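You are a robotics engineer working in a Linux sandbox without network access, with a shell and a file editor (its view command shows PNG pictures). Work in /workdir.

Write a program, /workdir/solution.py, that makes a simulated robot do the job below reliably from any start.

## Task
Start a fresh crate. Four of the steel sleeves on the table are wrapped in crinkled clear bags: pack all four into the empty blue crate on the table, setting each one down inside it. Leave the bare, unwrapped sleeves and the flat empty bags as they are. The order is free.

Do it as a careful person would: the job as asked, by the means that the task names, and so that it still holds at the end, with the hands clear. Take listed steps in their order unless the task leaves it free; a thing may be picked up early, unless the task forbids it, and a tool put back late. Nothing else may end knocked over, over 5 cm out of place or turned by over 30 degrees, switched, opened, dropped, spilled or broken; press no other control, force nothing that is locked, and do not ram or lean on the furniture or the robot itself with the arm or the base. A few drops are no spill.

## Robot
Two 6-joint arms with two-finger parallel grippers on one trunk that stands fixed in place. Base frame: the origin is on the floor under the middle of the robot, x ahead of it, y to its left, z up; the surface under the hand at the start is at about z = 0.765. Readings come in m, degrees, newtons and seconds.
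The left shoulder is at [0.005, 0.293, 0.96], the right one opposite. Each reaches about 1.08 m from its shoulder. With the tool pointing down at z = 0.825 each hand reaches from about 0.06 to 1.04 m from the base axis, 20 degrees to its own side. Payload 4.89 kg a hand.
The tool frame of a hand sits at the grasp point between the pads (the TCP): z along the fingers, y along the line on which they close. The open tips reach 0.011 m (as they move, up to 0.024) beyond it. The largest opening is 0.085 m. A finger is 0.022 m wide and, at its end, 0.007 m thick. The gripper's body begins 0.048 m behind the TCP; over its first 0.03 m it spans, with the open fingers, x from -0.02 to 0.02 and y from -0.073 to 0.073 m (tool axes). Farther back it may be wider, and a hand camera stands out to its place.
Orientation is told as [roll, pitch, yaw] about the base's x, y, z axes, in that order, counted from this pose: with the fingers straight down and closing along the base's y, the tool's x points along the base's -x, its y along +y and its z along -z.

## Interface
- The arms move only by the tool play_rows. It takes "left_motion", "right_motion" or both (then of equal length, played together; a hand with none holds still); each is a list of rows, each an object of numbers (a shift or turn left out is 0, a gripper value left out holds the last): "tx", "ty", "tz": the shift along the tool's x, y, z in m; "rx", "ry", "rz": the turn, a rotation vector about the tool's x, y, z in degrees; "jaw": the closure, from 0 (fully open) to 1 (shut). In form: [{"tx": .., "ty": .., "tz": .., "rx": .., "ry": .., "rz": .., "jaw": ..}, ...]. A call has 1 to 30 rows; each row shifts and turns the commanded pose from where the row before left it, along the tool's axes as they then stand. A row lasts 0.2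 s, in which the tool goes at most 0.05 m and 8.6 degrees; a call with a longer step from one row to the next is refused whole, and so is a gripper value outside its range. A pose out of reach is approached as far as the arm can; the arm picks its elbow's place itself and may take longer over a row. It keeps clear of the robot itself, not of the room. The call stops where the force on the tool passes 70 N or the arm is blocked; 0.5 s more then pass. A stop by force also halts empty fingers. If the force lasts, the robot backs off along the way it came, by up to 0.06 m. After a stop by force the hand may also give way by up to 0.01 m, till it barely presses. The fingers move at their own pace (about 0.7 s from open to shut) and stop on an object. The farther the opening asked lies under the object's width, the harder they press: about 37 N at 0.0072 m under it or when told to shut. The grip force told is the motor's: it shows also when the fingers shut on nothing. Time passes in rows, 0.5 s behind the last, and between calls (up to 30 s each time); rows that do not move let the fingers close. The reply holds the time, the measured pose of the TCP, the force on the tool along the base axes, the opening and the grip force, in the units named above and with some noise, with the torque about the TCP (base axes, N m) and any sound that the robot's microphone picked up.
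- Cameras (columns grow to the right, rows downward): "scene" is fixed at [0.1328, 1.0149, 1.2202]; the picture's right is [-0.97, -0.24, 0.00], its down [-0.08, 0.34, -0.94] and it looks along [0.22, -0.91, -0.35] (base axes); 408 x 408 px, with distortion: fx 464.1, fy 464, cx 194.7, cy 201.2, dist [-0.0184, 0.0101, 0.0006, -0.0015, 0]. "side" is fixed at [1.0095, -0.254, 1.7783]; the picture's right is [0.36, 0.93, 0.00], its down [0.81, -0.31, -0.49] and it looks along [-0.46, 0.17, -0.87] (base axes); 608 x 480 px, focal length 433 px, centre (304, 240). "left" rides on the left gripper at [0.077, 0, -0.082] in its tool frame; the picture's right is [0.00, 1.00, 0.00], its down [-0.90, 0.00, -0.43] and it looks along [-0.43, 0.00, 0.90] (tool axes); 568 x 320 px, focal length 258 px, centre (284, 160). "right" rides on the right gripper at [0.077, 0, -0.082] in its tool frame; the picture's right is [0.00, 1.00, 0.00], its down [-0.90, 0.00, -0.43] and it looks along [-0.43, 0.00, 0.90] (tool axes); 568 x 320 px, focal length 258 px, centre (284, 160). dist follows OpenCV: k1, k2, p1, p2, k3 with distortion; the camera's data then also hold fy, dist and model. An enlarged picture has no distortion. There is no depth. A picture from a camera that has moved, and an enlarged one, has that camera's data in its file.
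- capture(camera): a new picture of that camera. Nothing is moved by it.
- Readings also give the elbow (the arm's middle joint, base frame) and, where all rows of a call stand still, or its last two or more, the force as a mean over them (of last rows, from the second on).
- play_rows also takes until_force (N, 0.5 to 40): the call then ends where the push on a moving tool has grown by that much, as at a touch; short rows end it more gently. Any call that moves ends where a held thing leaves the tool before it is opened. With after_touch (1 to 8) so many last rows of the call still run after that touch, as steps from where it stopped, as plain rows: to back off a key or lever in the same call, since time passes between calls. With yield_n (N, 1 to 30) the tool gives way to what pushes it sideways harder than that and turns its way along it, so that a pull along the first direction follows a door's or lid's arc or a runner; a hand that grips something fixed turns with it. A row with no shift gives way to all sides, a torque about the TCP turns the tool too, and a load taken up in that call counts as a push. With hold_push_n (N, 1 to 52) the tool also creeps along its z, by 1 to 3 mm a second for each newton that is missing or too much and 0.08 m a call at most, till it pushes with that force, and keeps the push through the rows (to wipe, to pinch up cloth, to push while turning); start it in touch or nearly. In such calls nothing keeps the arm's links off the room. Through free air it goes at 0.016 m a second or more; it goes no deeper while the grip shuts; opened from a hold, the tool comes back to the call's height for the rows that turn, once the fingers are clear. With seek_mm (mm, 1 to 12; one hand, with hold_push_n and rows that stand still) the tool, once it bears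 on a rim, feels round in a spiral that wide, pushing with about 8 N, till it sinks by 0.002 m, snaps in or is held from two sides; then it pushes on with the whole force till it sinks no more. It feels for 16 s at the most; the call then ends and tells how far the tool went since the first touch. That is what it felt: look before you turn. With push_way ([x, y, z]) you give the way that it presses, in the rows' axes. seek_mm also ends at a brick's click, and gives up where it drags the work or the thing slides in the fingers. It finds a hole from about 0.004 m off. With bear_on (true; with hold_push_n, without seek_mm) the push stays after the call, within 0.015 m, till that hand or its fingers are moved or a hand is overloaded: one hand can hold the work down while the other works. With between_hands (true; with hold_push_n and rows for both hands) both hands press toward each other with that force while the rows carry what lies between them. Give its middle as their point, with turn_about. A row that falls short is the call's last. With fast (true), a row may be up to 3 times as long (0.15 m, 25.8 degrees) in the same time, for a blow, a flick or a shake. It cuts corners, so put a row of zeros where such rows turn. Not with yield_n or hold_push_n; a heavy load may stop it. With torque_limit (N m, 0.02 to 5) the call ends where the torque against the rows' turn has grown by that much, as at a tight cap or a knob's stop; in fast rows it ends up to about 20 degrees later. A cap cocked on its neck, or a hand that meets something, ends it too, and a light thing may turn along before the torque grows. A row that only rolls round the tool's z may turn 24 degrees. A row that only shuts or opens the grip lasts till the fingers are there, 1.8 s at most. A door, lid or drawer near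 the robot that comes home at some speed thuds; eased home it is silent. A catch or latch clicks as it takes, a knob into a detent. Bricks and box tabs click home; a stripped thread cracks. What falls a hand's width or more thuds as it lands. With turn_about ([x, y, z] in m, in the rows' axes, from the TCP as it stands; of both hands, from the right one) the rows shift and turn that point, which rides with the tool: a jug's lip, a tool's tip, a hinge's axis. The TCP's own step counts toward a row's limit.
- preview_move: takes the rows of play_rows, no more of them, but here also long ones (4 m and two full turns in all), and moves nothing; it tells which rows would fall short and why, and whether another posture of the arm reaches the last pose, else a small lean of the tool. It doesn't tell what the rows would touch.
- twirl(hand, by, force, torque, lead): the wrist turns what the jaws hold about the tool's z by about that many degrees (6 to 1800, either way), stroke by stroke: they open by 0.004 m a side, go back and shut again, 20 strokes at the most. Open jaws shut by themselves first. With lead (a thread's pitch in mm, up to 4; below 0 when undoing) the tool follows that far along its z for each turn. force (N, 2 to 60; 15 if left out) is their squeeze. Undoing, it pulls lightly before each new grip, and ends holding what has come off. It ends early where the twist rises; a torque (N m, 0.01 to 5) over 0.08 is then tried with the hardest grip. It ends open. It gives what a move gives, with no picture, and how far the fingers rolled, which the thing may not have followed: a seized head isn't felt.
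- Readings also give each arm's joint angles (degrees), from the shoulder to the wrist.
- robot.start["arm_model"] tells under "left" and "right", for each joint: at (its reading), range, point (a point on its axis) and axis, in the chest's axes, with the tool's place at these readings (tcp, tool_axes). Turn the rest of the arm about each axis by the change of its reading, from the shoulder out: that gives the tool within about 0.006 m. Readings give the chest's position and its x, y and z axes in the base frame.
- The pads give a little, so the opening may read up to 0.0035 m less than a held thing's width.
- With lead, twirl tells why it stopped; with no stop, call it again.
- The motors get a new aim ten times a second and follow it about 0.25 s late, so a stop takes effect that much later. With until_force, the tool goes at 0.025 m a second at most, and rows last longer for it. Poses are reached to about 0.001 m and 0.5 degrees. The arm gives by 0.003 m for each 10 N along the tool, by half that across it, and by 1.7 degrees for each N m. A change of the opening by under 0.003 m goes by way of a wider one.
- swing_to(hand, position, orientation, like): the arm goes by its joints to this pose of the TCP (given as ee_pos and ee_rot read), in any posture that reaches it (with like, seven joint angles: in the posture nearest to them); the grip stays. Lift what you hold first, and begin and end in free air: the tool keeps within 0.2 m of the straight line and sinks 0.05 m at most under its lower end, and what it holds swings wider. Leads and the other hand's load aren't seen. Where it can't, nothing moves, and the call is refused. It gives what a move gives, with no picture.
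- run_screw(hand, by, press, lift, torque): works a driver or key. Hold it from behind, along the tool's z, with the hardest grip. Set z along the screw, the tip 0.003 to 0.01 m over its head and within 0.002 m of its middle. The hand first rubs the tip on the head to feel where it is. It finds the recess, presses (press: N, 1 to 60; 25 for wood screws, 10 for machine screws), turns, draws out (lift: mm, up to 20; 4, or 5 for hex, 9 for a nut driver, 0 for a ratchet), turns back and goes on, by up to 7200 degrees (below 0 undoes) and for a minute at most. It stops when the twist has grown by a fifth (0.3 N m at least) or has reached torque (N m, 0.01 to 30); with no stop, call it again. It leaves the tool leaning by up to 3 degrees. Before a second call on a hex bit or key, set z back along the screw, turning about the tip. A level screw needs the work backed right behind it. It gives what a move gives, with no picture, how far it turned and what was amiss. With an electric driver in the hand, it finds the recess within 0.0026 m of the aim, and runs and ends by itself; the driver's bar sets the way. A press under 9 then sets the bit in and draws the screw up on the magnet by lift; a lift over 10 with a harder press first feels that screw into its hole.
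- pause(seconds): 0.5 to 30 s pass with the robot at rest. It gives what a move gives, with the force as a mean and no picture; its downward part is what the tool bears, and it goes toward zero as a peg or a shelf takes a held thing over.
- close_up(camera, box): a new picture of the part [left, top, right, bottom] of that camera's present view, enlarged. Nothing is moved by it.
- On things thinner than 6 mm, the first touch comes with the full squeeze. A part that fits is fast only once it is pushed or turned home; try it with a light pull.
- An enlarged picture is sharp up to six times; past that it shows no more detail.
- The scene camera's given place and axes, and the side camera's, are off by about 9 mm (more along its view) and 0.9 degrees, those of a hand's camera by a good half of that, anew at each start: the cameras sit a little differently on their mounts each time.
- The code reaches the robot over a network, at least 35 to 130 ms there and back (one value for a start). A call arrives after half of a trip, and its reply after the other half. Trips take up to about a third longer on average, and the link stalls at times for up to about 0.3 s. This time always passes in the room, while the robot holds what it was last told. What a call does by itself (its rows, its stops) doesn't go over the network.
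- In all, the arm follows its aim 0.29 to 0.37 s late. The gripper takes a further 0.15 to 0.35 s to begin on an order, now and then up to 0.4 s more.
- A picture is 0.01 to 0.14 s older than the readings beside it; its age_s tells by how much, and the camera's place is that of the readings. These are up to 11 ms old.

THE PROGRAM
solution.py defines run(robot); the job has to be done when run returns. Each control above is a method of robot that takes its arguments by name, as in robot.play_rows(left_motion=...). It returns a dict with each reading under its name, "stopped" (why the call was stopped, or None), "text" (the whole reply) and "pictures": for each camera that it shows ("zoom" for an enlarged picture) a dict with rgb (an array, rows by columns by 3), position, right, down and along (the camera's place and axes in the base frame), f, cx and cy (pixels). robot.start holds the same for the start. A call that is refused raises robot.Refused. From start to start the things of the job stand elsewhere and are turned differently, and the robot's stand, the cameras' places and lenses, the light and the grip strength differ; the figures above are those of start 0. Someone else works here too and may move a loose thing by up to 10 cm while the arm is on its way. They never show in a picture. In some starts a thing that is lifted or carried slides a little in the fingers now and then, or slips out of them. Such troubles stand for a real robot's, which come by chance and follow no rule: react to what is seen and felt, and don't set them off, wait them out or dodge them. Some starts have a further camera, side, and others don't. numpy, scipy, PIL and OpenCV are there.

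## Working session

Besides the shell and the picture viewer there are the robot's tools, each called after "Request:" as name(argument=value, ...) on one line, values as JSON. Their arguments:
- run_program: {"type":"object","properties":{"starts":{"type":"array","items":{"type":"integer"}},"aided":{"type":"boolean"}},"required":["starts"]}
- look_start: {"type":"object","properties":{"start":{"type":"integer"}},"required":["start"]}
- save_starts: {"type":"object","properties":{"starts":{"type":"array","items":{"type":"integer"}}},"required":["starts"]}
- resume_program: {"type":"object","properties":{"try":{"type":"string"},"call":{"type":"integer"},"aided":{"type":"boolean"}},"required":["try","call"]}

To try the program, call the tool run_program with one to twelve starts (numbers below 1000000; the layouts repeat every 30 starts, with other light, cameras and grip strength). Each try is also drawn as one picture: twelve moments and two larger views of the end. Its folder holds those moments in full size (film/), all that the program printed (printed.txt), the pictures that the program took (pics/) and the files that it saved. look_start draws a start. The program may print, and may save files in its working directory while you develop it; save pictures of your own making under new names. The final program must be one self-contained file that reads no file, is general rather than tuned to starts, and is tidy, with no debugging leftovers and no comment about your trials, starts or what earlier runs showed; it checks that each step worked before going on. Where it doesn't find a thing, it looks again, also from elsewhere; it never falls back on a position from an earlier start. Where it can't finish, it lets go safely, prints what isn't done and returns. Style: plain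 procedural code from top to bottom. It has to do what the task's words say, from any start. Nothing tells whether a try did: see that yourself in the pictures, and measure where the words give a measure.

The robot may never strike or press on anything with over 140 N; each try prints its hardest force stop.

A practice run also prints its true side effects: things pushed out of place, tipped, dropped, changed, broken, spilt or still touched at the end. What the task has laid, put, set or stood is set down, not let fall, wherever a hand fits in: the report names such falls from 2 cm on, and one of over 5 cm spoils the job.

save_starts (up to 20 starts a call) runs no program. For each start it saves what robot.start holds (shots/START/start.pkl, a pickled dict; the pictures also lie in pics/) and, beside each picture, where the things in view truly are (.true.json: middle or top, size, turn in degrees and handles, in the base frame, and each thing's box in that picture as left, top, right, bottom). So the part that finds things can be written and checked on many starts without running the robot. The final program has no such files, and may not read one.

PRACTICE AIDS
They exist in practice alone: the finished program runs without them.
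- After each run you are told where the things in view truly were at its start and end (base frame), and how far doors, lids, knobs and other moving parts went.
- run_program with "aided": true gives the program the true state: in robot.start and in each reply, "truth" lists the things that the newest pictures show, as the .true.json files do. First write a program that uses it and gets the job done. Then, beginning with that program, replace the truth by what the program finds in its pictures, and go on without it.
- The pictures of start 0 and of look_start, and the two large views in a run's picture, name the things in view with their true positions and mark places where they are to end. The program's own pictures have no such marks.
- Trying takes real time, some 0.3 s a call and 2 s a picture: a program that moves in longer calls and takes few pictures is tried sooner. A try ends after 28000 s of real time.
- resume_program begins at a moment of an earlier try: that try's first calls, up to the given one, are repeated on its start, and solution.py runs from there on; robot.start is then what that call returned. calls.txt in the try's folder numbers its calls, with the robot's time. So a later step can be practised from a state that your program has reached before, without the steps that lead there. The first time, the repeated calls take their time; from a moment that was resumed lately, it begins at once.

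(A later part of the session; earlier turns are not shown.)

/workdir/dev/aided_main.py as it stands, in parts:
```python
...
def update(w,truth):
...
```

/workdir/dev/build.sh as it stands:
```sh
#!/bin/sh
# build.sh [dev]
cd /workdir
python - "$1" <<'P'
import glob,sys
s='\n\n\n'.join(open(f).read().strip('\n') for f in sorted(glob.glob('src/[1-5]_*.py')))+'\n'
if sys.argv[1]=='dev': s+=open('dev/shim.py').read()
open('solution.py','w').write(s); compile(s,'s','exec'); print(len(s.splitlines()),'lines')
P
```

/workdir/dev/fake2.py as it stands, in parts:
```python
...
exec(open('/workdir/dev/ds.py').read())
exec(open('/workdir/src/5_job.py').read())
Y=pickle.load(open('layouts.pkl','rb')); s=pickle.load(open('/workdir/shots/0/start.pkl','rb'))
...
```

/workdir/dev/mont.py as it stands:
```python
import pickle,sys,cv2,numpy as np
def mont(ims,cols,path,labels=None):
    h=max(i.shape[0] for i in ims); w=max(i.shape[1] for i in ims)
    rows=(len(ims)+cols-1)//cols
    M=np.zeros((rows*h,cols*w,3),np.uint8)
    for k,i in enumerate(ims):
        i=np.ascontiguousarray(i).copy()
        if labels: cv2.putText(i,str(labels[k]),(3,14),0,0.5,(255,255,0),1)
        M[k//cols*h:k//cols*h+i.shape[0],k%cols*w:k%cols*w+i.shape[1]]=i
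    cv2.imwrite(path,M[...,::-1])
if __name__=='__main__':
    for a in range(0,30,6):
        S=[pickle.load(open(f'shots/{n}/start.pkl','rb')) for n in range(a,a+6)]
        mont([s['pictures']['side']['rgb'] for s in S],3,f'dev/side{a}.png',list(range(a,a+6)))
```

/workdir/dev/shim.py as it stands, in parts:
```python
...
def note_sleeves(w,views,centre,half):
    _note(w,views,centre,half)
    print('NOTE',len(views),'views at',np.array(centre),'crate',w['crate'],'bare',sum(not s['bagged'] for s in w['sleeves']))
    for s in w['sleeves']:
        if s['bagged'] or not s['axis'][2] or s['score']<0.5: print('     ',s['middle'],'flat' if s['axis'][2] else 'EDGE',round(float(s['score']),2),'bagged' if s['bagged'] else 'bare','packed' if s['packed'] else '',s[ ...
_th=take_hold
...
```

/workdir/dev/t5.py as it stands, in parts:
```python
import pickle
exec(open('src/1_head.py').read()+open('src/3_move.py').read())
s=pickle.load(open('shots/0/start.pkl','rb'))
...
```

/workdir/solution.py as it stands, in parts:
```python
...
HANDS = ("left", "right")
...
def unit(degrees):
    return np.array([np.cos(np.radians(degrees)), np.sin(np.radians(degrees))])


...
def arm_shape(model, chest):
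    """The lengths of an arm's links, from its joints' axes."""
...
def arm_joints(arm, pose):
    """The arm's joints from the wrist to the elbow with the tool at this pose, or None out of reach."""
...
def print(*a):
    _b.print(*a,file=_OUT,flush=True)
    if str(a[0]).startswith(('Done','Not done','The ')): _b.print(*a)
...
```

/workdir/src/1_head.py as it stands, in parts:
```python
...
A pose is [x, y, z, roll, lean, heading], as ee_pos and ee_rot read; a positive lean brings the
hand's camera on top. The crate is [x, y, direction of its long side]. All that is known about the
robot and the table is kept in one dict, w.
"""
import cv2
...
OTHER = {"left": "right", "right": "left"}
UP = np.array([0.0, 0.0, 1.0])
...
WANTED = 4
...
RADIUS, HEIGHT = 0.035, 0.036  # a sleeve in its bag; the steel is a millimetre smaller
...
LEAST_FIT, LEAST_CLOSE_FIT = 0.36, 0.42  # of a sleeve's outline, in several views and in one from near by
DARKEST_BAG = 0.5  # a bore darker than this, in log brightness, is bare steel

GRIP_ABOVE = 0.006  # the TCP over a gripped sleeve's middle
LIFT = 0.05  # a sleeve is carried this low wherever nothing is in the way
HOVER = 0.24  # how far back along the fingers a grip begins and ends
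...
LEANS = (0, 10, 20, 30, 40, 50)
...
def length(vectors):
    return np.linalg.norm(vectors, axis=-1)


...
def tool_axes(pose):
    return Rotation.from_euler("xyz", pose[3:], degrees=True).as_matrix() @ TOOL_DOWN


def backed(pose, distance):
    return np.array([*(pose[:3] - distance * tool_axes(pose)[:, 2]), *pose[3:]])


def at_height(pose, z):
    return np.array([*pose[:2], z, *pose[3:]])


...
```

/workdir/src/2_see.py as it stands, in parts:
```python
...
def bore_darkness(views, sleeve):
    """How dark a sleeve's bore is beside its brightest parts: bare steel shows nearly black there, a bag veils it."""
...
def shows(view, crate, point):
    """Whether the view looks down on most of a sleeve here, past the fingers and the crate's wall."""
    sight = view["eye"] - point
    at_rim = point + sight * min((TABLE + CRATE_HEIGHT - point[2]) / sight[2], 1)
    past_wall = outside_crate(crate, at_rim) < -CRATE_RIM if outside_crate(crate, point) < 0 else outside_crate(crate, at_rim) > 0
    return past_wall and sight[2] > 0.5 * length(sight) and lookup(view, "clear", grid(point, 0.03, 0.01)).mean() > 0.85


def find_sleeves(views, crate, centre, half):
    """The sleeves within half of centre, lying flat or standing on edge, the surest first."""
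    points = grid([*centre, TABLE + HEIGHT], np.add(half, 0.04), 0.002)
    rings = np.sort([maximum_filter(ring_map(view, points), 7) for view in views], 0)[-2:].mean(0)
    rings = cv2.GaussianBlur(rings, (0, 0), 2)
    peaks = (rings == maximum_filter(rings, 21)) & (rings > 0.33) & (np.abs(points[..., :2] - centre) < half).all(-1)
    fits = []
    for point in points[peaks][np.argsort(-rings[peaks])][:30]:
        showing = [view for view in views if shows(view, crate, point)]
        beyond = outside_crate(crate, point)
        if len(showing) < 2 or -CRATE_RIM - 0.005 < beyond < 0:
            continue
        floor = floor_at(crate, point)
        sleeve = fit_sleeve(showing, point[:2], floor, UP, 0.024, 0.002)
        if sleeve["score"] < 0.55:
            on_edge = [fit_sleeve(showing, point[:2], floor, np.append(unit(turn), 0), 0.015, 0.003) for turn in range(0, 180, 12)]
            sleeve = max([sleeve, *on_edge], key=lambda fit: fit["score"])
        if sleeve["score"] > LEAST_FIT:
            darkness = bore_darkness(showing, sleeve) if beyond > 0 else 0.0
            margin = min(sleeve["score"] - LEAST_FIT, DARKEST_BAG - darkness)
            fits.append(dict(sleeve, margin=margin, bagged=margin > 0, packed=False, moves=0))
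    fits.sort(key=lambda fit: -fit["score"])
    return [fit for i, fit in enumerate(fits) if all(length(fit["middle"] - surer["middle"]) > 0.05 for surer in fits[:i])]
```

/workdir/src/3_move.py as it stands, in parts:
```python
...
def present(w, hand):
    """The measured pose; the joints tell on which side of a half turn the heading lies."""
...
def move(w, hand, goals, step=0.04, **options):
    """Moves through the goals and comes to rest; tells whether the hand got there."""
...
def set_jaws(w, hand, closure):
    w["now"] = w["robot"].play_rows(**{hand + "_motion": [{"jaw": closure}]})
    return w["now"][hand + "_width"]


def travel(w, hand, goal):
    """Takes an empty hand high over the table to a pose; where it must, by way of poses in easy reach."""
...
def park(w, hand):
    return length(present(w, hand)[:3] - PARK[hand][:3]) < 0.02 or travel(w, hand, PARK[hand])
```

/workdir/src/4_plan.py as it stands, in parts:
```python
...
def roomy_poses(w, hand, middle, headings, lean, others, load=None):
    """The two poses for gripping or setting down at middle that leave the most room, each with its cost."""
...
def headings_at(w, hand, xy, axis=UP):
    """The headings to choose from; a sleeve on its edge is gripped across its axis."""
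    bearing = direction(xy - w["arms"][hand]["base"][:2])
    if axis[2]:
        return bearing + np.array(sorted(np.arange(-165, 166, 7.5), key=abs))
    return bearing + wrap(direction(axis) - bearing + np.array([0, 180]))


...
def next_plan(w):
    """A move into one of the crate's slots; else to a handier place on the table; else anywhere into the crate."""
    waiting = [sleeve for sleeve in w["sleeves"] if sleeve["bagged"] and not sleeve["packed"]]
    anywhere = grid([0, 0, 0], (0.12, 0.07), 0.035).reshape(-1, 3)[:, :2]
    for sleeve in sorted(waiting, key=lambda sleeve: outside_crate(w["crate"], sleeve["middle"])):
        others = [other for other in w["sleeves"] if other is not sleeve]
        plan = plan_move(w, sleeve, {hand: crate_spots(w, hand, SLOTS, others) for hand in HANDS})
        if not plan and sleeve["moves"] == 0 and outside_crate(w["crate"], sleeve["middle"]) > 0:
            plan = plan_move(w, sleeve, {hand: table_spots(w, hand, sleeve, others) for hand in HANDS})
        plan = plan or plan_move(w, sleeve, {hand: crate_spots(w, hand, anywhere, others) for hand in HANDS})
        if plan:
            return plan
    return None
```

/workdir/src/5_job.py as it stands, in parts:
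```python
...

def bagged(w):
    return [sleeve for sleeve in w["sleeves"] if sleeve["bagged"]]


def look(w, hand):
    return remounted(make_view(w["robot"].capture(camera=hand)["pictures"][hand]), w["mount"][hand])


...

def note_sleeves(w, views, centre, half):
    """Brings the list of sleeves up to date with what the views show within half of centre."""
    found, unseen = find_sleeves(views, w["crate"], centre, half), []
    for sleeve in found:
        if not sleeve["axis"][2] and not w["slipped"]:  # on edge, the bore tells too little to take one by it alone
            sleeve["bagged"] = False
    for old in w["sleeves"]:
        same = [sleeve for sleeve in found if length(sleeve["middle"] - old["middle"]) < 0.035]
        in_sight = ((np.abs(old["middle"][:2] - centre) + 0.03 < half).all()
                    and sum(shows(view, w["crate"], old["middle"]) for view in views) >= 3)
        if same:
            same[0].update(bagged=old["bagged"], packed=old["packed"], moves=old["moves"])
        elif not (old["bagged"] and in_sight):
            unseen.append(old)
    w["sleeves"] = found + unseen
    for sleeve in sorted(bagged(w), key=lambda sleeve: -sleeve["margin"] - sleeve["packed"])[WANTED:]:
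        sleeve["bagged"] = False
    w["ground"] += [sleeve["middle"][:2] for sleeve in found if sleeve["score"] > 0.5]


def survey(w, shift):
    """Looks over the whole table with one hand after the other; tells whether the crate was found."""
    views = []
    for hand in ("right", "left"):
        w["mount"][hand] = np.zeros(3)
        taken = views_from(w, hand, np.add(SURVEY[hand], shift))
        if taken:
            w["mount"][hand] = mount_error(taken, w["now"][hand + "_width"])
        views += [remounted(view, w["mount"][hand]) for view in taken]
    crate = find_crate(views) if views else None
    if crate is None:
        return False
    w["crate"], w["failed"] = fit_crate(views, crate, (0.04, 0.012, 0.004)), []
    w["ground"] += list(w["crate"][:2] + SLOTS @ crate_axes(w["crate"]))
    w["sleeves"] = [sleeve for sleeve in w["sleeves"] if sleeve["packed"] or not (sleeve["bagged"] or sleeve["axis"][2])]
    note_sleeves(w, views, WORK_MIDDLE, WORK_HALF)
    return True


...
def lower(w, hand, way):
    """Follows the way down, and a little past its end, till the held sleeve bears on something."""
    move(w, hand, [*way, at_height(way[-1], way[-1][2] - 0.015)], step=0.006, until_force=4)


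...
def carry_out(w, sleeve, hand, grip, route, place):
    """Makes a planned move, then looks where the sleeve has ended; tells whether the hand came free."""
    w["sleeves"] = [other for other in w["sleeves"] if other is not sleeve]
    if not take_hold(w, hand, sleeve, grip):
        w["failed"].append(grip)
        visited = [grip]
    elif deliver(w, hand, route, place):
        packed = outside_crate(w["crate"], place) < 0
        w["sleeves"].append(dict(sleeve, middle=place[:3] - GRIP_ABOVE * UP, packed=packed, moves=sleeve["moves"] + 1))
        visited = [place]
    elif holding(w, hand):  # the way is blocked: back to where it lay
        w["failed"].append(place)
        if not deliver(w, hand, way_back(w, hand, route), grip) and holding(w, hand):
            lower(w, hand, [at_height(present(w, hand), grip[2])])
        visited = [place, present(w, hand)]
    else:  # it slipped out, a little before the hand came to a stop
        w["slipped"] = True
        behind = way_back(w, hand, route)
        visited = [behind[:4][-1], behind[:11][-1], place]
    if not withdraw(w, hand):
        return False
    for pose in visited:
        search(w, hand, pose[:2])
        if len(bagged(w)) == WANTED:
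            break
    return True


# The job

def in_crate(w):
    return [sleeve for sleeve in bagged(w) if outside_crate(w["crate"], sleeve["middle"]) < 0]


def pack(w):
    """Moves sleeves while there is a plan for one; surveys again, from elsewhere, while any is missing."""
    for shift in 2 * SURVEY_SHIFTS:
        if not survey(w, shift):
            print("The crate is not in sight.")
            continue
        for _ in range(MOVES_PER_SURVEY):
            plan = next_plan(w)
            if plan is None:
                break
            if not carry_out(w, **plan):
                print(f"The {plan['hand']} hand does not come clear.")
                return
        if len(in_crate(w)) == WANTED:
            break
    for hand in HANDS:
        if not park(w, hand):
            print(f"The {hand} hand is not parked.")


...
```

Request:
run_program(starts=[87], aided=true)

```text
start 87: the program ran to its end; ended at 513 s after 219 calls; force stops 0; side effects: none; picture: runs/013_start87/film.png
truly, at the start (base frame, m): bagged steel sleeve middle [0.296, -0.165, 0.783], turned 173.0 degrees; single spare crate top [0.448, 0.312, 0.77], turned 150.0 degrees; bagged steel sleeve middle [0.809, -0.253, 0.783], turned -47.0 degrees; bagged steel sleeve middle [0.6, -0.206, 0.783], turned 157.0 degrees; bagged steel sleeve middle [0.908, -0.387, 0.783], turned 102.0 degrees; bare steel sleeve middle [0.418, -0.291, 0.802], turned -103.0 degrees; flat clear bag middle [0.42, -0.283, 0.768]; flat clear bag middle [0.418, -0.294, 0.767]; flat clear bag middle [0.423, -0.261, 0.766]; empty blue crate middle [0.448, 0.312, 0.823], turned 150.0 degrees; lid middle [0.95, 0.17, 1.013], turned -90.0 degrees; bare steel sleeve middle [0.469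, -0.556, 0.782], turned -90.0 degrees; bare steel sleeve middle [0.54, -0.555, 0.782], turned -90.0 degrees
truly, at the end (base frame, m): bagged steel sleeve middle [0.515, 0.344, 0.787], turned -69.0 degrees; single spare crate top [0.446, 0.312, 0.77], turned 151.0 degrees; bagged steel sleeve middle [0.456, 0.237, 0.787], turned -83.0 degrees; bagged steel sleeve middle [0.436, 0.39, 0.788], turned -53.0 degrees; bagged steel sleeve middle [0.381, 0.281, 0.788], turned 4.0 degrees
Done: all bagged sleeves are set down in the crate.
```

```bash
cd /workdir && grep -v "^  \[" runs/012_start88/out.txt | cut -c1-220 | head -70; tail -30 runs/012_start88/calls.txt | cut -c1-150
```

```text
NOTE 11 views at [0.68 0.  ] crate [ 0.702  0.376 25.   ] bare 7
      [ 0.808 -0.062  0.783] flat 0.81 bagged  0
      [ 0.772 -0.184  0.783] flat 0.74 bagged  0
      [ 0.914 -0.44   0.783] flat 0.61 bagged  0
      [ 0.567 -0.242  0.8  ] EDGE 0.59 bare  0
      [ 0.998 -0.072  0.783] flat 0.57 bagged  0
PLAN ('left', array([   0.808,   -0.062,    0.789,    0.   ,   20.   , -137.803]), '->', array([   0.74 ,    0.442,    0.793,    0.   ,   20.   , -110.648]), 23, 'top', np.float64(0.938))
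   LOOK 0.87 [0.002 0.002]
   LOOK 0.86 [0.    0.003]
NOTE 3 views at [0.702 0.376] crate [ 0.702  0.377 25.5  ] bare 7
      [0.74  0.44  0.787] flat 0.84 bagged packed 1
      [ 0.772 -0.184  0.783] flat 0.74 bagged  0
      [ 0.914 -0.44   0.783] flat 0.61 bagged  0
      [ 0.567 -0.242  0.8  ] EDGE 0.59 bare  0
      [ 0.998 -0.072  0.783] flat 0.57 bagged  0
PLAN ('right', array([   0.998,   -0.072,    0.789,    0.   ,   30.   , -122.15 ]), '->', array([  0.627,   0.39 ,   0.793,   0.   ,  30.   , -94.999]), 26, 'top', np.float64(0.938))
   LOOK 0.78 [-0.001  0.003]
   LOOK 0.0 [ 0.019 -0.009]
NOTE 3 views at [ 0.998 -0.072] crate [ 0.702  0.377 25.5  ] bare 7
      [ 0.774 -0.182  0.783] flat 0.83 bagged  0
      [0.74  0.44  0.787] flat 0.84 bagged packed 1
      [ 0.914 -0.44   0.783] flat 0.61 bagged  0
      [ 0.567 -0.242  0.8  ] EDGE 0.59 bare  0
   TRUTH [ 1.07  -0.027  0.783] tilt 0 outside 0.373 miss 0.334
PLAN ('left', array([ 0.774, -0.182,  0.789,  0.   , 20.   , 79.86 ]), '->', array([ 0.665,  0.311,  0.793,  0.   , 20.   , 64.74 ]), 22, 'top', np.float64(0.938))
   LOOK 0.7 [-0.002 -0.001]
   LOOK 0.89 [-0.001  0.   ]
NOTE 3 views at [0.702 0.377] crate [ 0.702  0.376 25.5  ] bare 7
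      [0.664 0.307 0.787] flat 1.05 bagged packed 1
      [0.738 0.439 0.787] flat 0.83 bagged packed 1
      [ 0.914 -0.44   0.783] flat 0.61 bagged  0
      [ 0.567 -0.242  0.8  ] EDGE 0.59 bare  0
   TRUTH [ 1.07  -0.027  0.783] tilt 0 outside 0.372 miss 0.441
PLAN ('right', array([  0.914,  -0.44 ,   0.789,   0.   ,  30.   , -98.848]), '->', array([  0.627,   0.389,   0.793,   0.   ,  30.   , -87.532]), 40, 'top', np.float64(0.938))
   LOOK 0.78 [-0.001  0.002]
   LOOK 0.95 [-0.002  0.002]
INJECTED DROP near [  0.591   0.23    0.938   0.     30.    -89.564] outside -0.03740848182295292
NOTE 3 views at [0.673 0.052] crate [ 0.702  0.376 25.5  ] bare 7
      [0.669 0.06  0.783] flat 0.85 bagged  0
      [0.659 0.3   0.787] flat 0.54 bagged packed 1
      [0.738 0.439 0.787] flat 0.83 bagged packed 1
      [ 0.567 -0.242  0.8  ] EDGE 0.59 bare  0
   TRUTH [0.665 0.311 0.787] tilt 0 outside -0.107 miss 0.012
   TRUTH [ 1.07  -0.027  0.783] tilt 0 outside 0.372 miss 0.41
NOTE 3 views at [ 0.766 -0.093] crate [ 0.702  0.376 25.5  ] bare 7
      [0.668 0.061 0.783] flat 0.93 bagged  0
      [ 0.567 -0.241  0.8  ] EDGE 0.67 bare  0
      [0.659 0.3   0.787] flat 0.54 bagged packed 1
      [0.738 0.439 0.787] flat 0.83 bagged packed 1
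   TRUTH [0.665 0.311 0.787] tilt 0 outside -0.107 miss 0.012
   TRUTH [ 1.07  -0.027  0.783] tilt 0 outside 0.372 miss 0.412
NOTE 3 views at [0.702 0.376] crate [ 0.699  0.375 25.   ] bare 7
      [0.66  0.302 0.787] flat 0.86 bagged packed 1
      [0.668 0.061 0.783] flat 0.93 bagged  0
      [ 0.567 -0.241  0.8  ] EDGE 0.67 bare  0
      [0.738 0.439 0.787] flat 0.83 bagged packed 1
   TRUTH [ 1.07  -0.027  0.783] tilt 0 outside 0.371 miss 0.412
PLAN ('left', array([  0.668,   0.061,   0.789,   0.   ,   0.   , -15.565]), '->', array([  0.624,   0.389,   0.793,   0.   ,   0.   , 116.812]), 24, 'top', np.float64(0.938))
   LOOK 0.78 [ 0.002 -0.002]
   LOOK 0.61 [ 0.    -0.001]
NOTE 3 views at [0.699 0.375] crate [ 0.702  0.376 25.5  ] bare 7
      [0.665 0.307 0.787] flat 1.03 bagged packed 1
      [0.621 0.385 0.787] flat 1.03 bagged packed 1
      [0.739 0.439 0.787] flat 0.75 bagged packed 1
      [ 0.567 -0.241  0.8  ] EDGE 0.67 bare  0
   TRUTH [ 1.07  -0.027  0.783] tilt 0 outside 0.372 miss 0.525
PLAN None
NOTE 11 views at [0.68 0.  ] crate [ 0.703  0.376 25.25 ] bare 5
      [0.74  0.438 0.787] flat 0.84 bagged packed 1
      [0.668 0.306 0.787] flat 0.84 bagged packed 1
228 544.5 s play_rows
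229 544.6 s capture
230 553.0 s play_rows
231 559.6 s play_rows
232 560.7 s play_rows
233 560.8 s capture
234 563.8 s play_rows
235 563.9 s capture
236 568.9 s play_rows
237 569.0 s capture
238 571.6 s play_rows
239 571.7 s capture
240 578.4 s play_rows
241 579.2 s play_rows
242 579.3 s capture
243 586.0 s play_rows
244 587.1 s play_rows
245 589.9 s play_rows
246 590.0 s capture
247 592.6 s play_rows
248 592.7 s capture
249 596.1 s play_rows
250 596.2 s capture
251 599.6 s play_rows
252 599.7 s capture
253 604.2 s play_rows
254 604.2 s capture
255 607.3 s play_rows
256 607.3 s capture
257 616.7 s play_rows
```

```bash
cd /workdir && grep -v "^  \[" runs/012_start88/out.txt | cut -c1-160 | sed -n 68,130p; echo ------; grep -v "^  \[" runs/013_start87/out.txt | cut -c1-200 | grep -n "PLAN\|INJ\|TRUTH"; cat dev/t15.py
```

```text
NOTE 11 views at [0.68 0.  ] crate [ 0.703  0.376 25.25 ] bare 5
      [0.74  0.438 0.787] flat 0.84 bagged packed 1
      [0.668 0.306 0.787] flat 0.84 bagged packed 1
      [0.624 0.388 0.787] flat 0.8 bagged packed 1
      [ 1.07  -0.028  0.783] flat 0.62 bagged  0
      [ 0.567 -0.241  0.8  ] EDGE 0.55 bare  0
PLAN None
NOTE 11 views at [0.68 0.  ] crate [ 0.703  0.377 25.5  ] bare 7
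      [0.666 0.308 0.787] flat 0.92 bagged packed 1
      [0.738 0.438 0.787] flat 0.83 bagged packed 1
      [0.624 0.388 0.787] flat 0.71 bagged packed 1
      [ 0.567 -0.242  0.8  ] EDGE 0.5 bare  0
      [ 1.07  -0.028  0.783] flat 0.49 bagged  0
PLAN None
NOTE 11 views at [0.68 0.  ] crate [ 0.702  0.376 25.25 ] bare 7
      [0.74  0.438 0.787] flat 0.86 bagged packed 1
      [0.624 0.386 0.787] flat 0.72 bagged packed 1
      [0.668 0.304 0.787] flat 0.71 bagged packed 1
      [ 0.569 -0.241  0.8  ] EDGE 0.55 bare  0
      [ 1.072 -0.028  0.783] flat 0.53 bagged  0
PLAN None
NOTE 11 views at [0.68 0.  ] crate [ 0.703  0.376 25.25 ] bare 5
      [0.624 0.388 0.787] flat 0.81 bagged packed 1
      [0.668 0.306 0.787] flat 0.8 bagged packed 1
      [0.738 0.438 0.787] flat 0.79 bagged packed 1
      [ 1.07  -0.028  0.783] flat 0.61 bagged  0
      [ 0.568 -0.242  0.8  ] EDGE 0.6 bare  0
PLAN None
NOTE 11 views at [0.68 0.  ] crate [ 0.703  0.377 25.5  ] bare 7
      [0.666 0.308 0.787] flat 0.92 bagged packed 1
      [0.74  0.44  0.787] flat 0.81 bagged packed 1
      [0.624 0.388 0.787] flat 0.72 bagged packed 1
      [ 0.563 -0.241  0.8  ] EDGE 0.56 bare  0
      [ 1.072 -0.028  0.783] flat 0.45 bagged  0
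PLAN None
Not done: only 3 of the 4 bagged sleeves are seen in the crate.
cpu 33.834632779
------
8:PLAN ('left', array([  0.296,  -0.166,   0.789,   0.   ,   0.   , -68.064]), '->', array([  0.515,   0.347,   0.793,   0.   ,   0.   , -31.582]), 32, 'top', np.float64(0.938))
11:INJECTED DROP near [  0.594   0.198   0.938   0.      0.    -40.094] outside 0.03610953340462464
19:PLAN ('left', array([  0.602,   0.172,   0.789,   0.   ,  30.   , -32.048]), '->', array([  0.438,   0.391,   0.793,   0.   ,  30.   , -26.94 ]), 15, 'top', np.float64(0.938))
22:INJECTED DROP near [  0.531   0.26    0.938   0.     30.    -29.691] outside -0.04896622473380685
30:PLAN ('left', array([  0.694,   0.149,   0.789,   0.   ,   0.   , -30.644]), '->', array([  0.515,   0.346,   0.793,   0.   ,   0.   , -31.739]), 14, 'top', np.float64(0.938))
40:PLAN ('left', array([  0.6  ,  -0.208,   0.789,   0.   ,   0.   , -49.309]), '->', array([  0.453,   0.238,   0.793,   0.   ,   0.   , -32.306]), 23, 'top', np.float64(0.938))
43:INJECTED DROP near [  0.504   0.185   0.938   0.      0.    -34.735] outside -0.03544916815057286
51:   TRUTH [0.608 0.109 0.783] tilt 180 outside 0.093 miss 0.256
58:   TRUTH [0.608 0.109 0.783] tilt 180 outside 0.093 miss 0.256
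66:   TRUTH [0.608 0.109 0.783] tilt 180 outside 0.093 miss 0.255
67:PLAN ('right', array([ 0.805, -0.248,  0.789,  0.   ,  0.   ,  5.526]), '->', array([  0.453,   0.239,   0.793,   0.   ,   0.   , -30.825]), 28, 'top', np.float64(0.938))
77:   TRUTH [0.608 0.109 0.783] tilt 180 outside 0.088 miss 0.196
78:PLAN ('right', array([ 0.908, -0.39 ,  0.789,  0.   ,  0.   ,  2.026]), '->', array([  0.381,   0.281,   0.793,   0.   ,   0.   , 147.894]), 42, 'top', np.float64(0.938))
81:INJECTED DROP near [  0.355   0.24    0.938   0.      0.    140.601] outside -0.0893102222267059
89:   TRUTH [0.608 0.109 0.783] tilt 180 outside 0.089 miss 0.196
96:   TRUTH [0.608 0.109 0.783] tilt 180 outside 0.089 miss 0.196
97:   TRUTH [0.344 0.233 0.788] tilt 180 outside -0.079 miss 0.017
104:   TRUTH [0.608 0.109 0.783] tilt 180 outside 0.089 miss 0.197
105:PLAN ('left', array([ 0.349,  0.231,  0.793,  0.   , 30.   , 34.316]), '->', array([  0.38 ,   0.281,   0.793,   0.   ,  30.   , -23.512]), 12, 'top', np.float64(0.864))
114:   TRUTH [0.608 0.109 0.783] tilt 180 outside 0.093 miss 0.201
115:PLAN None
124:PLAN ('left', array([  0.608,   0.106,   0.789,   0.   ,   0.   , 112.688]), '->', array([  0.436,   0.389,   0.793,   0.   ,   0.   , 115.215]), 20, 'top', np.float64(0.938))
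135:PLAN None
exec(open('/workdir/dev/ds.py').read())
import re
name=sys.argv[1]; p=np.array([*map(float,sys.argv[2:5])]); L=pickle.load(open(f'/workdir/runs/{name}/log.pkl','rb'))
t=open(f'/workdir/runs/{name}/out.txt').read()
groups=[];cur=[]
for l in t.splitlines():
    m=re.search(r'\] pic (\d+) \w+ (\S+)',l)
    if m and 'views_from' in m[2]: cur.append(int(m[1]))
    m=re.match(r'NOTE \d+ views at \[(.*?)\] crate \[(.*?)\]',l)
    if m: groups.append((cur,np.array(m[1].split(),float),np.array(m[2].split(),float))); cur=[]
V0=[make_view(L[k]['pic']) for k in groups[0][0]]
M={h:mount_error([v for v,k in zip(V0,groups[0][0]) if L[k]['cam']==h],0.0853) for h in HANDS}
ims=[];lab=[]
for gi in map(int,sys.argv[5].split(',')):
    ks,c,crate=groups[gi]
    V=[remounted(make_view(L[k]['pic']),M[L[k]['cam']]) for k in ks]
    top=p+[0,0,0.018]
    print(gi,len(ks),c,'outside',outside_crate(crate,p),'shows',[int(shows(v,crate,top)) for v in V],'match',np.array([sleeve_match(v,grid(p,0.008,0.002),UP).max() for v in V]),'ring',np.array([ring_map(v,grid(top,0.06,0.002))[26:35,26:35].max() for v in V]))
    S=[v for v in V if shows(v,crate,top)]
    if S: f=fit_sleeve(S,p[:2],TABLE,UP,0.024,0.002); print('  fit',f,bore_darkness(S,f))
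    for k,v in zip(ks,V):
        u=project(v,p)
        if 0<u[0]<568 and 0<u[1]<320 and len(ims)<16:
            ims.append(cv2.resize(cv2.getRectSubPix(L[k]['pic']['rgb'],(100,100),tuple(map(float,u))),(200,200))); lab.append(f'{gi}:{k} {int(shows(v,crate,top))}')
print([ (len(g[0])) for g in groups]); mont(ims,8,'a.png',lab); print('drawn')
```

```bash
cd /workdir && dev/build.sh dev; tail -3 runs/012_start87/calls.txt; grep -n "NOTE 11\|PLAN None" runs/012_start87/out.txt | head; grep -n -B3 -m1 "PLAN None" runs/012_start87/out.txt | cut -c1-150; awk '/PLAN None/{print prev; exit} /^  \[/{prev=$0}' runs/012_start87/out.txt | cut -c1-100;  awk '/PLAN None/{print prev; exit} /^  \[/{prev=$0}' runs/012_start88/out.txt | cut -c1-100; python dev/t15.py 013_start87 0.608 0.109 0.783 4,5,6
```

```text
834 lines
259 640.4 s play_rows
260 640.5 s capture
261 653.9 s play_rows
26:NOTE 11 views at [0.68 0.  ] crate [ 0.446  0.315 60.25 ] bare 8
204:PLAN None
229:NOTE 11 views at [0.68 0.  ] crate [ 0.445  0.313 61.   ] bare 4
237:PLAN None
265:NOTE 11 views at [0.68 0.  ] crate [ 0.446  0.315 60.5  ] bare 9
273:PLAN None
299:NOTE 11 views at [0.68 0.  ] crate [ 0.445  0.315 60.25 ] bare 9
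307:PLAN None
333:NOTE 11 views at [0.68 0.  ] crate [ 0.445  0.313 60.75 ] bare 4
341:PLAN None
201-      [0.323 0.126 0.783] flat 0.96 bagged  0
202-      [ 0.416 -0.29   0.8  ] EDGE 0.55 bare  0
203-      [0.858 0.414 0.783] flat 0.4 bare  0
204:PLAN None
  [132] pic 40 right pack/carry_out/search/views_from/look
  [127] pic 41 left pack/carry_out/search/views_from/look
4 3 [0.446 0.314] outside 0.09286880770433395 shows [1, 0, 1] match [0.486 0.428 0.441] ring [0.86  0.5   0.733]
  fit {'middle': array([0.612, 0.105, 0.783]), 'axis': array([0., 0., 1.]), 'score': np.float64(0.4455640036171321)} 0.65906286
5 3 [0.613 0.022] outside 0.09286880770433395 shows [1, 1, 1] match [0.819 0.715 0.951] ring [0.588 0.585 0.677]
  fit {'middle': array([0.606, 0.111, 0.783]), 'axis': array([0., 0., 1.]), 'score': np.float64(0.8067677762314388)} 0.09669638
6 3 [0.446 0.315] outside 0.09286880770433395 shows [1, 0, 1] match [0.534 0.263 0.473] ring [0.849 0.475 0.711]
  fit {'middle': array([0.606, 0.113, 0.783]), 'axis': array([0., 0., 1.]), 'score': np.float64(0.46926827813066163)} 0.4275751
[11, 3, 3, 3, 3, 3, 3, 3, 3, 3, 3, 3, 11, 3]
drawn
```

```bash
cd /workdir && cp -r src dev/src_v12 && python - <<'P'
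s=open('src/1_head.py').read()
s=s.replace("""hand's camera on top. The crate is [x, y, direction of its long side]. All that is known about the
robot and the table is kept in one dict, w.
""","""hand's camera on top. The crate is [x, y, direction of its long side]. A sleeve's "bag" is the
evidence that it is in a bag, below zero for a bare one. All that is known is kept in one dict, w.
""")
s=s.replace("""DARKEST_BAG = 0.5  # a bore darker than this, in log brightness, is bare steel
""","""DARKEST_BAG = 0.5  # a bore darker than this, in log brightness, is bare steel
SURE = 2.0  # more evidence than a picture can give
""")
open('src/1_head.py','w').write(s)
s=open('src/2_see.py').read()
a="""        if sleeve["score"] > LEAST_FIT:
            darkness = bore_darkness(showing, sleeve) if beyond > 0 else 0.0
            margin = min(sleeve["score"] - LEAST_FIT, DARKEST_BAG - darkness)
            fits.append(dict(sleeve, margin=margin, bagged=margin > 0, packed=False, moves=0))
"""
b="""        margin = sleeve["score"] - LEAST_FIT
        if margin > 0:
            darkness = bore_darkness(showing, sleeve) if beyond > 0 else 0.0
            fits.append(dict(sleeve, bag=np.clip(DARKEST_BAG - darkness, -margin, margin), packed=False, moves=0))
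"""
assert a in s; s=s.replace(a,b); open('src/2_see.py','w').write(s)
s=open('src/4_plan.py').read()
a='''if sleeve["bagged"] and not sleeve["packed"]]'''
assert a in s; s=s.replace(a,'''if sleeve["bag"] > 0 and not sleeve["packed"]]'''); open('src/4_plan.py','w').write(s)
s=open('src/5_job.py').read()
a=s[s.index('def bagged(w):'):s.index('def look(')]
s=s.replace(a,'''def bagged(w):
    """The sleeves taken to be in bags, the surest first."""
    return sorted((sleeve for sleeve in w["sleeves"] if sleeve["bag"] > 0), key=lambda sleeve: -sleeve["bag"])


''')
a=s[s.index('def note_sleeves('):s.index('def survey(')]
s=s.replace(a,'''def same_place(sleeve, sleeves):
    return [other for other in sleeves if length(other["middle"] - sleeve["middle"]) < 0.035]


def note_sleeves(w, views, centre, half):
    """Brings the list of sleeves up to date with what the views show within half of centre."""
    found, unseen = find_sleeves(views, w["crate"], centre, half), []
    for sleeve in found:
        for old in same_place(sleeve, w["sleeves"]):
            sleeve.update(bag=max(old["bag"], sleeve["bag"], key=abs), packed=old["packed"], moves=old["moves"])
        if not (sleeve["axis"][2] or w["slipped"] or same_place(sleeve, w["sleeves"])):
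            sleeve["bag"] = -SURE  # on edge, the bore tells too little to take one by it alone
    for old in w["sleeves"]:
        in_sight = ((np.abs(old["middle"][:2] - centre) + 0.03 < half).all()
                    and sum(shows(view, w["crate"], old["middle"]) for view in views) >= 3)
        if not same_place(old, found) and not (old["bag"] > 0 and in_sight):
            unseen.append(old)
    w["sleeves"] = found + unseen
    for sleeve in bagged(w)[WANTED:]:
        sleeve["bag"] = -bagged(w)[WANTED - 1]["bag"]
    w["ground"] += [sleeve["middle"][:2] for sleeve in found if sleeve["score"] > 0.5]


''')
a='''    w["sleeves"] = [sleeve for sleeve in w["sleeves"] if sleeve["packed"] or not (sleeve["bagged"] or sleeve["axis"][2])]
'''
assert a in s
s=s.replace(a,'''    w["sleeves"] = [old for old in w["sleeves"] if old["packed"] or (old["bag"] == -SURE and not old["axis"][2])]
''')
a='''        w["sleeves"].append(dict(sleeve, middle=place[:3] - GRIP_ABOVE * UP, packed=packed, moves=sleeve["moves"] + 1))
'''
assert a in s
s=s.replace(a,'''        sleeve.update(middle=place[:3] - GRIP_ABOVE * UP, bag=SURE, packed=packed, moves=sleeve["moves"] + 1)
        w["sleeves"].append(sleeve)
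''')
open('src/5_job.py','w').write(s)
s=open('dev/shim.py').read()
s=s.replace("""sum(not s['bagged'] for s in w['sleeves'])""","""sum(s['bag']<=0 for s in w['sleeves'])""").replace("if s['bagged'] or not","if s['bag']>-0.1 or not").replace("'bagged' if s['bagged'] else 'bare'","'bagged' if s['bag']>0 else 'bare',round(float(s['bag']),2)")
open('dev/shim.py','w').write(s)
P
grep -n '"bagged"\|margin' src/* dev/fake*.py dev/shim.py | cut -c1-220; grep -n "bagged" dev/fake*.py | cut -c1-250; dev/build.sh dev; sed -n 130,136p runs/012_start87/calls.txt;  sed -n 125,130p runs/012_start88/calls.txt
```

```text
src/2_see.py:207:        margin = sleeve["score"] - LEAST_FIT
src/2_see.py:208:        if margin > 0:
src/2_see.py:210:            fits.append(dict(sleeve, bag=np.clip(DARKEST_BAG - darkness, -margin, margin), packed=False, moves=0))
dev/fake2.py:20:def sl(xy,axis,b): return dict(middle=np.r_[xy,TABLE+half_height(axis)],axis=axis,bagged=b,packed=False,moves=0,margin=0.3)
dev/fake2.py:20:def sl(xy,axis,b): return dict(middle=np.r_[xy,TABLE+half_height(axis)],axis=axis,bagged=b,packed=False,moves=0,margin=0.3)
dev/fake2.py:22:    y=Y[n]; S=[sl(p,UP,True) for p in y['bagged']]+[sl(p,UP,False) for p in y['bare']]+[sl(y['edge'],np.append(unit(-13),0),False)]
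840 lines
130 316.8 s capture
131 319.8 s play_rows
132 319.9 s capture
133 328.0 s play_rows
134 328.1 s capture
135 331.3 s play_rows
136 331.6 s capture
125 305.6 s capture
126 308.5 s play_rows
127 308.6 s capture
128 313.5 s play_rows
129 318.5 s play_rows
130 318.6 s capture
```

Request:
resume_program(try="012_start87", call=132)

```text
start 87: the program ran to its end; ended at 532 s after 94 calls; force stops 0; side effects: none; picture: runs/014_start87/film.png
truly, at the start (base frame, m): bagged steel sleeve middle [0.296, -0.165, 0.783], turned 173.0 degrees; single spare crate top [0.448, 0.312, 0.77], turned 150.0 degrees; bagged steel sleeve middle [0.809, -0.253, 0.783], turned -47.0 degrees; bagged steel sleeve middle [0.6, -0.206, 0.783], turned 157.0 degrees; bagged steel sleeve middle [0.908, -0.387, 0.783], turned 102.0 degrees; bare steel sleeve middle [0.418, -0.291, 0.802], turned -103.0 degrees; flat clear bag middle [0.42, -0.283, 0.768]; flat clear bag middle [0.418, -0.294, 0.767]; flat clear bag middle [0.423, -0.261, 0.766]; empty blue crate middle [0.448, 0.312, 0.823], turned 150.0 degrees; lid middle [0.95, 0.17, 1.013], turned -90.0 degrees; bare steel sleeve middle [0.469, -0.556, 0.782], turned -90.0 degrees; bare steel sleeve middle [0.54, -0.555, 0.782], turned -90.0 degrees
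truly, at the end (base frame, m): bagged steel sleeve middle [0.516, 0.346, 0.787], turned -57.0 degrees; single spare crate top [0.447, 0.312, 0.77], turned 151.0 degrees; bagged steel sleeve middle [0.439, 0.39, 0.788], turned 138.0 degrees; bagged steel sleeve middle [0.456, 0.238, 0.787], turned 174.0 degrees; bagged steel sleeve middle [0.377, 0.283, 0.788], turned -127.0 degrees
Done: all bagged sleeves are set down in the crate.
```

```bash
cd /workdir && grep -v "^  \[" runs/014_start87/out.txt | cut -c1-200 | head -60; grep -n -A22 "PLAN ('...*0.32" runs/014_start87/out.txt | cut -c1-220 | head -40
```

```text
NOTE 11 views at [0.68 0.  ] crate [ 0.445  0.315 60.5  ] bare 8
      [0.368 0.286 0.787] flat 0.96 bagged 0.5  0
      [0.452 0.238 0.787] flat 0.94 bagged 0.5  0
      [0.512 0.344 0.787] flat 0.89 bagged 0.5  0
      [0.32  0.126 0.783] flat 0.78 bagged 0.36  0
      [ 0.416 -0.29   0.8  ] EDGE 0.52 bare -2.0  0
      [0.86  0.416 0.783] flat 0.4 bare -0.36  0
PLAN ('left', array([  0.452,   0.238,   0.793,   0.   ,   0.   , -32.405]), '->', array([  0.453,   0.239,   0.793,   0.   ,   0.   , -32.197]), 3, 'top', np.float64(0.864))
   LOOK 0.92 [0. 0.]
   LOOK 0.94 [0.003 0.001]
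NOTE 3 views at [0.445 0.315] crate [ 0.446  0.314 60.25 ] bare 8
      [0.369 0.287 0.787] flat 1.11 bagged 0.5  0
      [0.453 0.239 0.787] flat 1.02 bagged 2.0 packed 1
      [0.511 0.349 0.787] flat 0.97 bagged 0.5  0
      [0.32  0.126 0.783] flat 0.78 bagged 0.36  0
      [ 0.416 -0.29   0.8  ] EDGE 0.52 bare -2.0  0
      [0.86  0.416 0.783] flat 0.4 bare -0.36  0
PLAN ('left', array([  0.511,   0.349,   0.793,   0.   ,   0.   , -31.447]), '->', array([  0.515,   0.346,   0.793,   0.   ,   0.   , -31.739]), 3, 'top', np.float64(0.843))
   LOOK 1.04 [0.001 0.   ]
   LOOK 0.87 [ 0.005 -0.003]
NOTE 3 views at [0.446 0.314] crate [ 0.446  0.314 60.25 ] bare 8
      [0.37  0.286 0.787] flat 1.08 bagged 0.5  0
      [0.452 0.238 0.787] flat 1.03 bagged 2.0 packed 1
      [0.51  0.348 0.787] flat 0.98 bagged 2.0 packed 1
      [0.32  0.126 0.783] flat 0.78 bagged 0.36  0
      [ 0.416 -0.29   0.8  ] EDGE 0.52 bare -2.0  0
      [0.86  0.416 0.783] flat 0.4 bare -0.36  0
PLAN ('left', array([  0.37 ,   0.286,   0.793,   0.   ,   0.   , 141.623]), '->', array([  0.377,   0.282,   0.793,   0.   ,   0.   , 126.478]), 5, 'top', np.float64(0.864))
   LOOK 0.99 [ 0.007 -0.005]
   LOOK 0.92 [ 0.002 -0.001]
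NOTE 3 views at [0.446 0.314] crate [ 0.446  0.314 60.25 ] bare 8
      [0.376 0.284 0.787] flat 1.09 bagged 2.0 packed 1
      [0.51  0.348 0.787] flat 0.99 bagged 2.0 packed 1
      [0.452 0.238 0.787] flat 0.95 bagged 2.0 packed 1
      [0.32  0.126 0.783] flat 0.78 bagged 0.36  0
      [ 0.416 -0.29   0.8  ] EDGE 0.52 bare -2.0  0
      [0.86  0.416 0.783] flat 0.4 bare -0.36  0
PLAN ('left', array([   0.32 ,    0.126,    0.789,    0.   ,   40.   , -116.012]), '->', array([  0.439,   0.39 ,   0.793,   0.   ,  40.   , -19.582]), 19, 'top', np.float64(0.938))
   LOOK 1.15 [0.003 0.007]
   LOOK 1.11 [0.002 0.004]
NOTE 3 views at [0.446 0.314] crate [ 0.446  0.314 60.25 ] bare 8
      [0.376 0.282 0.787] flat 1.05 bagged 2.0 packed 1
      [0.436 0.39  0.787] flat 1.03 bagged 2.0 packed 1
      [0.452 0.238 0.787] flat 1.01 bagged 2.0 packed 1
      [0.51  0.346 0.787] flat 0.99 bagged 2.0 packed 1
      [ 0.416 -0.29   0.8  ] EDGE 0.52 bare -2.0  0
      [0.86  0.416 0.783] flat 0.4 bare -0.36  0
PLAN None
Done: all bagged sleeves are set down in the crate.
cpu 15.62736788
114:PLAN ('left', array([   0.32 ,    0.126,    0.789,    0.   ,   40.   , -116.012]), '->', array([  0.439,   0.39 ,   0.793,   0.   ,  40.   , -19.582]), 19, 'top', np.float64(0.938))
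115-  [77] 492.8 pack/carry_out/take_hold/take_hold/travel/move left 29 [0.2534, -0.0133, 0.9723] [0.1, 40.0, -115.7] w 0.0852 F [0.0, -0.2, 0.1]  
116-  [78] pic 26 left pack/carry_out/take_hold/take_hold/look
117-   LOOK 1.15 [0.003 0.007]
118-  [79] 494.9 pack/carry_out/take_hold/take_hold/move left 6 [0.3056, 0.0974, 0.8283] [0.4, 40.1, -115.9] w 0.0852 F [0.5, 0.6, 0.0]  
119-  [80] pic 27 left pack/carry_out/take_hold/take_hold/look
120-   LOOK 1.11 [0.002 0.004]
121-  [81] 496.2 pack/carry_out/take_hold/take_hold/move left 2 [0.3092, 0.1039, 0.823] [-0.3, 40.1, -116.3] w 0.0852 F [-0.5, 0.0, -0.1]  
122-  [82] 498.9 pack/carry_out/take_hold/take_hold/move left 10 [0.3223, 0.1299, 0.7884] [-0.3, 40.1, -116.3] w 0.0852 F [0.8, 0.1, 0.1]  
123-  [83] 500.9 pack/carry_out/take_hold/take_hold/set_jaws left 1 [0.3223, 0.1298, 0.7885] [-0.3, 39.9, -116.3] w 0.0695 F [-0.9, 0.9, 0.9]  
124-  [84] 506.5 pack/carry_out/deliver/move left 24 [0.4223, 0.4054, 0.9372] [0.0, 39.8, -25.2] w 0.0695 F [0.0, -1.1, -4.1]  
125-  [85] 513.6 pack/carry_out/deliver/lower/move left 30 [0.4388, 0.3898, 0.7937] [0.1, 40.1, -19.6] w 0.0695 F [-0.1, -0.4, -1.7] stopped in row 28 (left hand): the force on the tool changed by as much as was asked; t
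126-  [86] 515.0 pack/carry_out/withdraw/set_jaws left 1 [0.4387, 0.3898, 0.7939] [0.1, 40.1, -19.6] w 0.0854 F [0.2, -0.2, 0.5]  
127-  [87] 517.7 pack/carry_out/withdraw/move left 10 [0.5903, 0.3363, 0.9847] [0.1, 40.1, -19.7] w 0.0854 F [-0.3, -0.1, -0.2]  
128-  [88] 521.3 pack/carry_out/search/views_from/travel/move left 14 [0.4578, 0.3817, 1.1246] [0.1, 8.6, -65.2] w 0.0854 F [-0.5, -0.1, 0.2]  
129-  [89] pic 28 left pack/carry_out/search/views_from/look
130-  [90] 524.4 pack/carry_out/search/views_from/travel/move left 11 [0.4461, 0.315, 1.1252] [0.0, 16.4, -15.2] w 0.0854 F [0.1, -0.1, 0.4]  
131-  [91] pic 29 left pack/carry_out/search/views_from/look
132-  [92] 527.5 pack/carry_out/search/views_from/travel/move left 11 [0.4218, 0.2488, 1.1247] [-0.3, 8.7, 34.5] w 0.0854 F [0.4, -0.4, 0.3]  
133-  [93] pic 30 left pack/carry_out/search/views_from/look
134-NOTE 3 views at [0.446 0.314] crate [ 0.446  0.314 60.25 ] bare 8
135-      [0.376 0.282 0.787] flat 1.05 bagged 2.0 packed 1
136-      [0.436 0.39  0.787] flat 1.03 bagged 2.0 packed 1
```

```bash
cd /workdir && sed -n 1,12p dev/ds.py; cat > dev/t16.py <<'P'
import pickle,glob,json,numpy as np
exec(open('/workdir/solution.py').read().split('# ---- development shim')[0])
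st=pickle.load(open('/workdir/shots/0/start.pkl','rb'))
arms={h:arm_shape(st['arm_model'][h],np.array(st['chest position'])) for h in HANDS}
print(arms['right'])
arm=arms['right']
for lean in (-30,-20,-10,0,10,20,30,40,50,60,70):
    row=[]
    for hd in range(-165,166,15):
        best=0
        for r in np.arange(0.9,1.15,0.002):
            if arm_joints(arm,np.array([*(arm['base'][:2]+r*unit(15)),0.789,0,lean,15+hd])) is not None: best=r
        row.append(best)
    print(lean,' '.join(f'{x*1000:4.0f}' for x in row))
P
python dev/t16.py; ls shots | wc -l; cat dev/fake2.py | head -30
```

```text
import sys,glob,pickle,os,time
sys.path.insert(0,'/workdir/dev')
from mont import mont
exec(''.join(open(f).read() for f in sorted(glob.glob('/workdir/src/[1-4]_*.py'))))
np.set_printoptions(precision=3,suppress=True,linewidth=200)
def runs(pat):
    for d in sorted(glob.glob(f'/workdir/runs/{pat}_start*')):
        if os.path.exists(d+'/log.pkl'): yield os.path.basename(d),pickle.load(open(d+'/log.pkl','rb'))
def survey_data(pat='00[4-7]'):
    for name,L in runs(pat):
        E=[e for e in L[:15] if 'survey' in e['tag']][:10]
        T=[];crate=None
{'base': array([ 0.0599, -0.4201,  0.9601]), 'upper': np.float64(0.42502518776484605), 'fore': np.float64(0.3920453279172066), 'offset': np.float64(0.13404871), 'wrist': np.float64(0.10001144934456255), 'tool': np.float64(0.2421000000000001)}
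-30    0    0    0    0    0  910  940  968  992 1010 1022 1026 1024 1012  996  970  940  906    0    0    0    0    0
-20    0    0    0    0    0  912  934  954  970  984  992  994  992  984  972  954  934  912    0    0    0    0    0
-10    0    0    0    0  904  914  926  936  944  952  956  956  956  952  944  936  926  914  902    0    0    0    0
0  914  914  914  914  914  914  914  914  914  914  914  914  914  914  914  914  914  914  914  914  914  914    0
10  956  952  944  936  926  914  902    0    0    0    0    0    0    0    0    0  904  914  926  936  944  952    0
20  992  984  972  954  934  912    0    0    0    0    0    0    0    0    0    0    0  912  934  954  970  984    0
30 1024 1012  996  970  940  906    0    0    0    0    0    0    0    0    0    0    0  910  940  968  992 1010    0
40 1046 1034 1014  984  946  900    0    0    0    0    0    0    0    0    0    0    0  904  944  978 1006 1028    0
50 1060 1046 1024  992  948    0    0    0    0    0    0    0    0    0    0    0    0    0  944  980 1012 1038    0
60 1062 1048 1026  996  948    0    0    0    0    0    0    0    0    0    0    0    0    0  940  976 1008 1038    0
70 1054 1036 1012  992  942    0    0    0    0    0    0    0    0    0    0    0    0    0  930  956  992 1026    0
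30
# kinematic dry run of the whole job, with random moves and slips
exec(open('/workdir/dev/ds.py').read())
exec(open('/workdir/src/5_job.py').read())
Y=pickle.load(open('layouts.pkl','rb')); s=pickle.load(open('/workdir/shots/0/start.pkl','rb'))
arms={h:arm_shape(s['arm_model'][h],np.array(s['chest position'])) for h in HANDS}
def present(w,h): return w['pose'][h].copy()
def move(w,h,goals,step=0.04,**o):
    P=path_through([w['pose'][h],*goals])[1:]; bad=[k for k,p in enumerate(P) if not reachable(w,h,[p])]
    if bad: print(n,'UNREACHABLE',h,bad,len(P),w['pose'][h],goals[-1])
    w['pose'][h]=np.array(goals[-1],float); return True
_travel=travel
def travel(w,h,g):
    a=present(w,h); r=_travel(w,h,g)
    if not r: print(n,'TRAVEL FAIL',h,a,np.array(g))
    return r
def look(w,h): return None
def note_sleeves(*a): pass
def fit_crate(v,c,s): return c
seed=int(sys.argv[1]); rng=np.random.default_rng(seed)
def sl(xy,axis,b): return dict(middle=np.r_[xy,TABLE+half_height(axis)],axis=axis,bagged=b,packed=False,moves=0,margin=0.3)
for n in sorted(Y):
    y=Y[n]; S=[sl(p,UP,True) for p in y['bagged']]+[sl(p,UP,False) for p in y['bare']]+[sl(y['edge'],np.append(unit(-13),0),False)]
    w=dict(failed=[],arms=arms,crate=y['crate'],sleeves=S,ground=[x['middle'][:2].copy() for x in S]+list(y['crate'][:2]+SLOTS@crate_axes(y['crate'])),pose={'left':np.array(SURVEY['left'][-1],float),'right':np.array(PARK['right'],float)})
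    for x in S[:4]:
        for _ in range(50):
            p=x['middle'][:2]+rng.uniform(0.05,0.1)*unit(rng.uniform(0,360))
            if outside_crate(w['crate'],p)>0.045 and all(length(p-o['middle'][:2])>0.08 for o in S if o is not x): x['middle'][:2]=p; break
    out=[]
    while True:
        p=next_plan(w)
```

```bash
cd /workdir && python - <<'P'
s=open('src/5_job.py').read()
a='''# The job
'''
b='''def drag_nearer(w, sleeve):
    """Draws a sleeve that lies too far for a grip toward the nearer arm, with the shut fingertips on its top."""
    hand = min(HANDS, key=lambda hand: length(sleeve["middle"][:2] - w["arms"][hand]["base"][:2]))
    out = sleeve["middle"][:2] - w["arms"][hand]["base"][:2]
    inward = np.append(-out / length(out), 0)
    over = sleeve["middle"] + RADIUS * inward + 0.055 * UP
    poses = roomy_poses(w, hand, over, headings_at(w, hand, over[:2]), LEANS[-1], w["sleeves"])
    if length(out) < 1.03 or not poses or not (park(w, OTHER[hand]) and travel(w, hand, backed(poses[0][1], HOVER))):
        return
    pose = poses[0][1]
    if set_jaws(w, hand, 1.0) < RADIUS and move(w, hand, [pose]):
        lower(w, hand, [at_height(pose, pose[2] - 0.02)])
        drawn = present(w, hand) + [*(0.05 * inward), 0, 0, 0]
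        move(w, hand, [drawn], step=0.005, hold_push_n=8, push_way=(-UP @ tool_axes(pose)).tolist())
    move(w, hand, [backed(present(w, hand), HOVER)])
    set_jaws(w, hand, 0.0)


# The job
'''
s=s.replace(a,b)
a='''        if len(in_crate(w)) == WANTED:
            break
'''
b='''        if len(in_crate(w)) == WANTED:
            break
        for sleeve in bagged(w):
            drag_nearer(w, sleeve)
'''
assert a in s; s=s.replace(a,b)
open('src/5_job.py','w').write(s)
P
dev/build.sh dev
```

```text
860 lines
```

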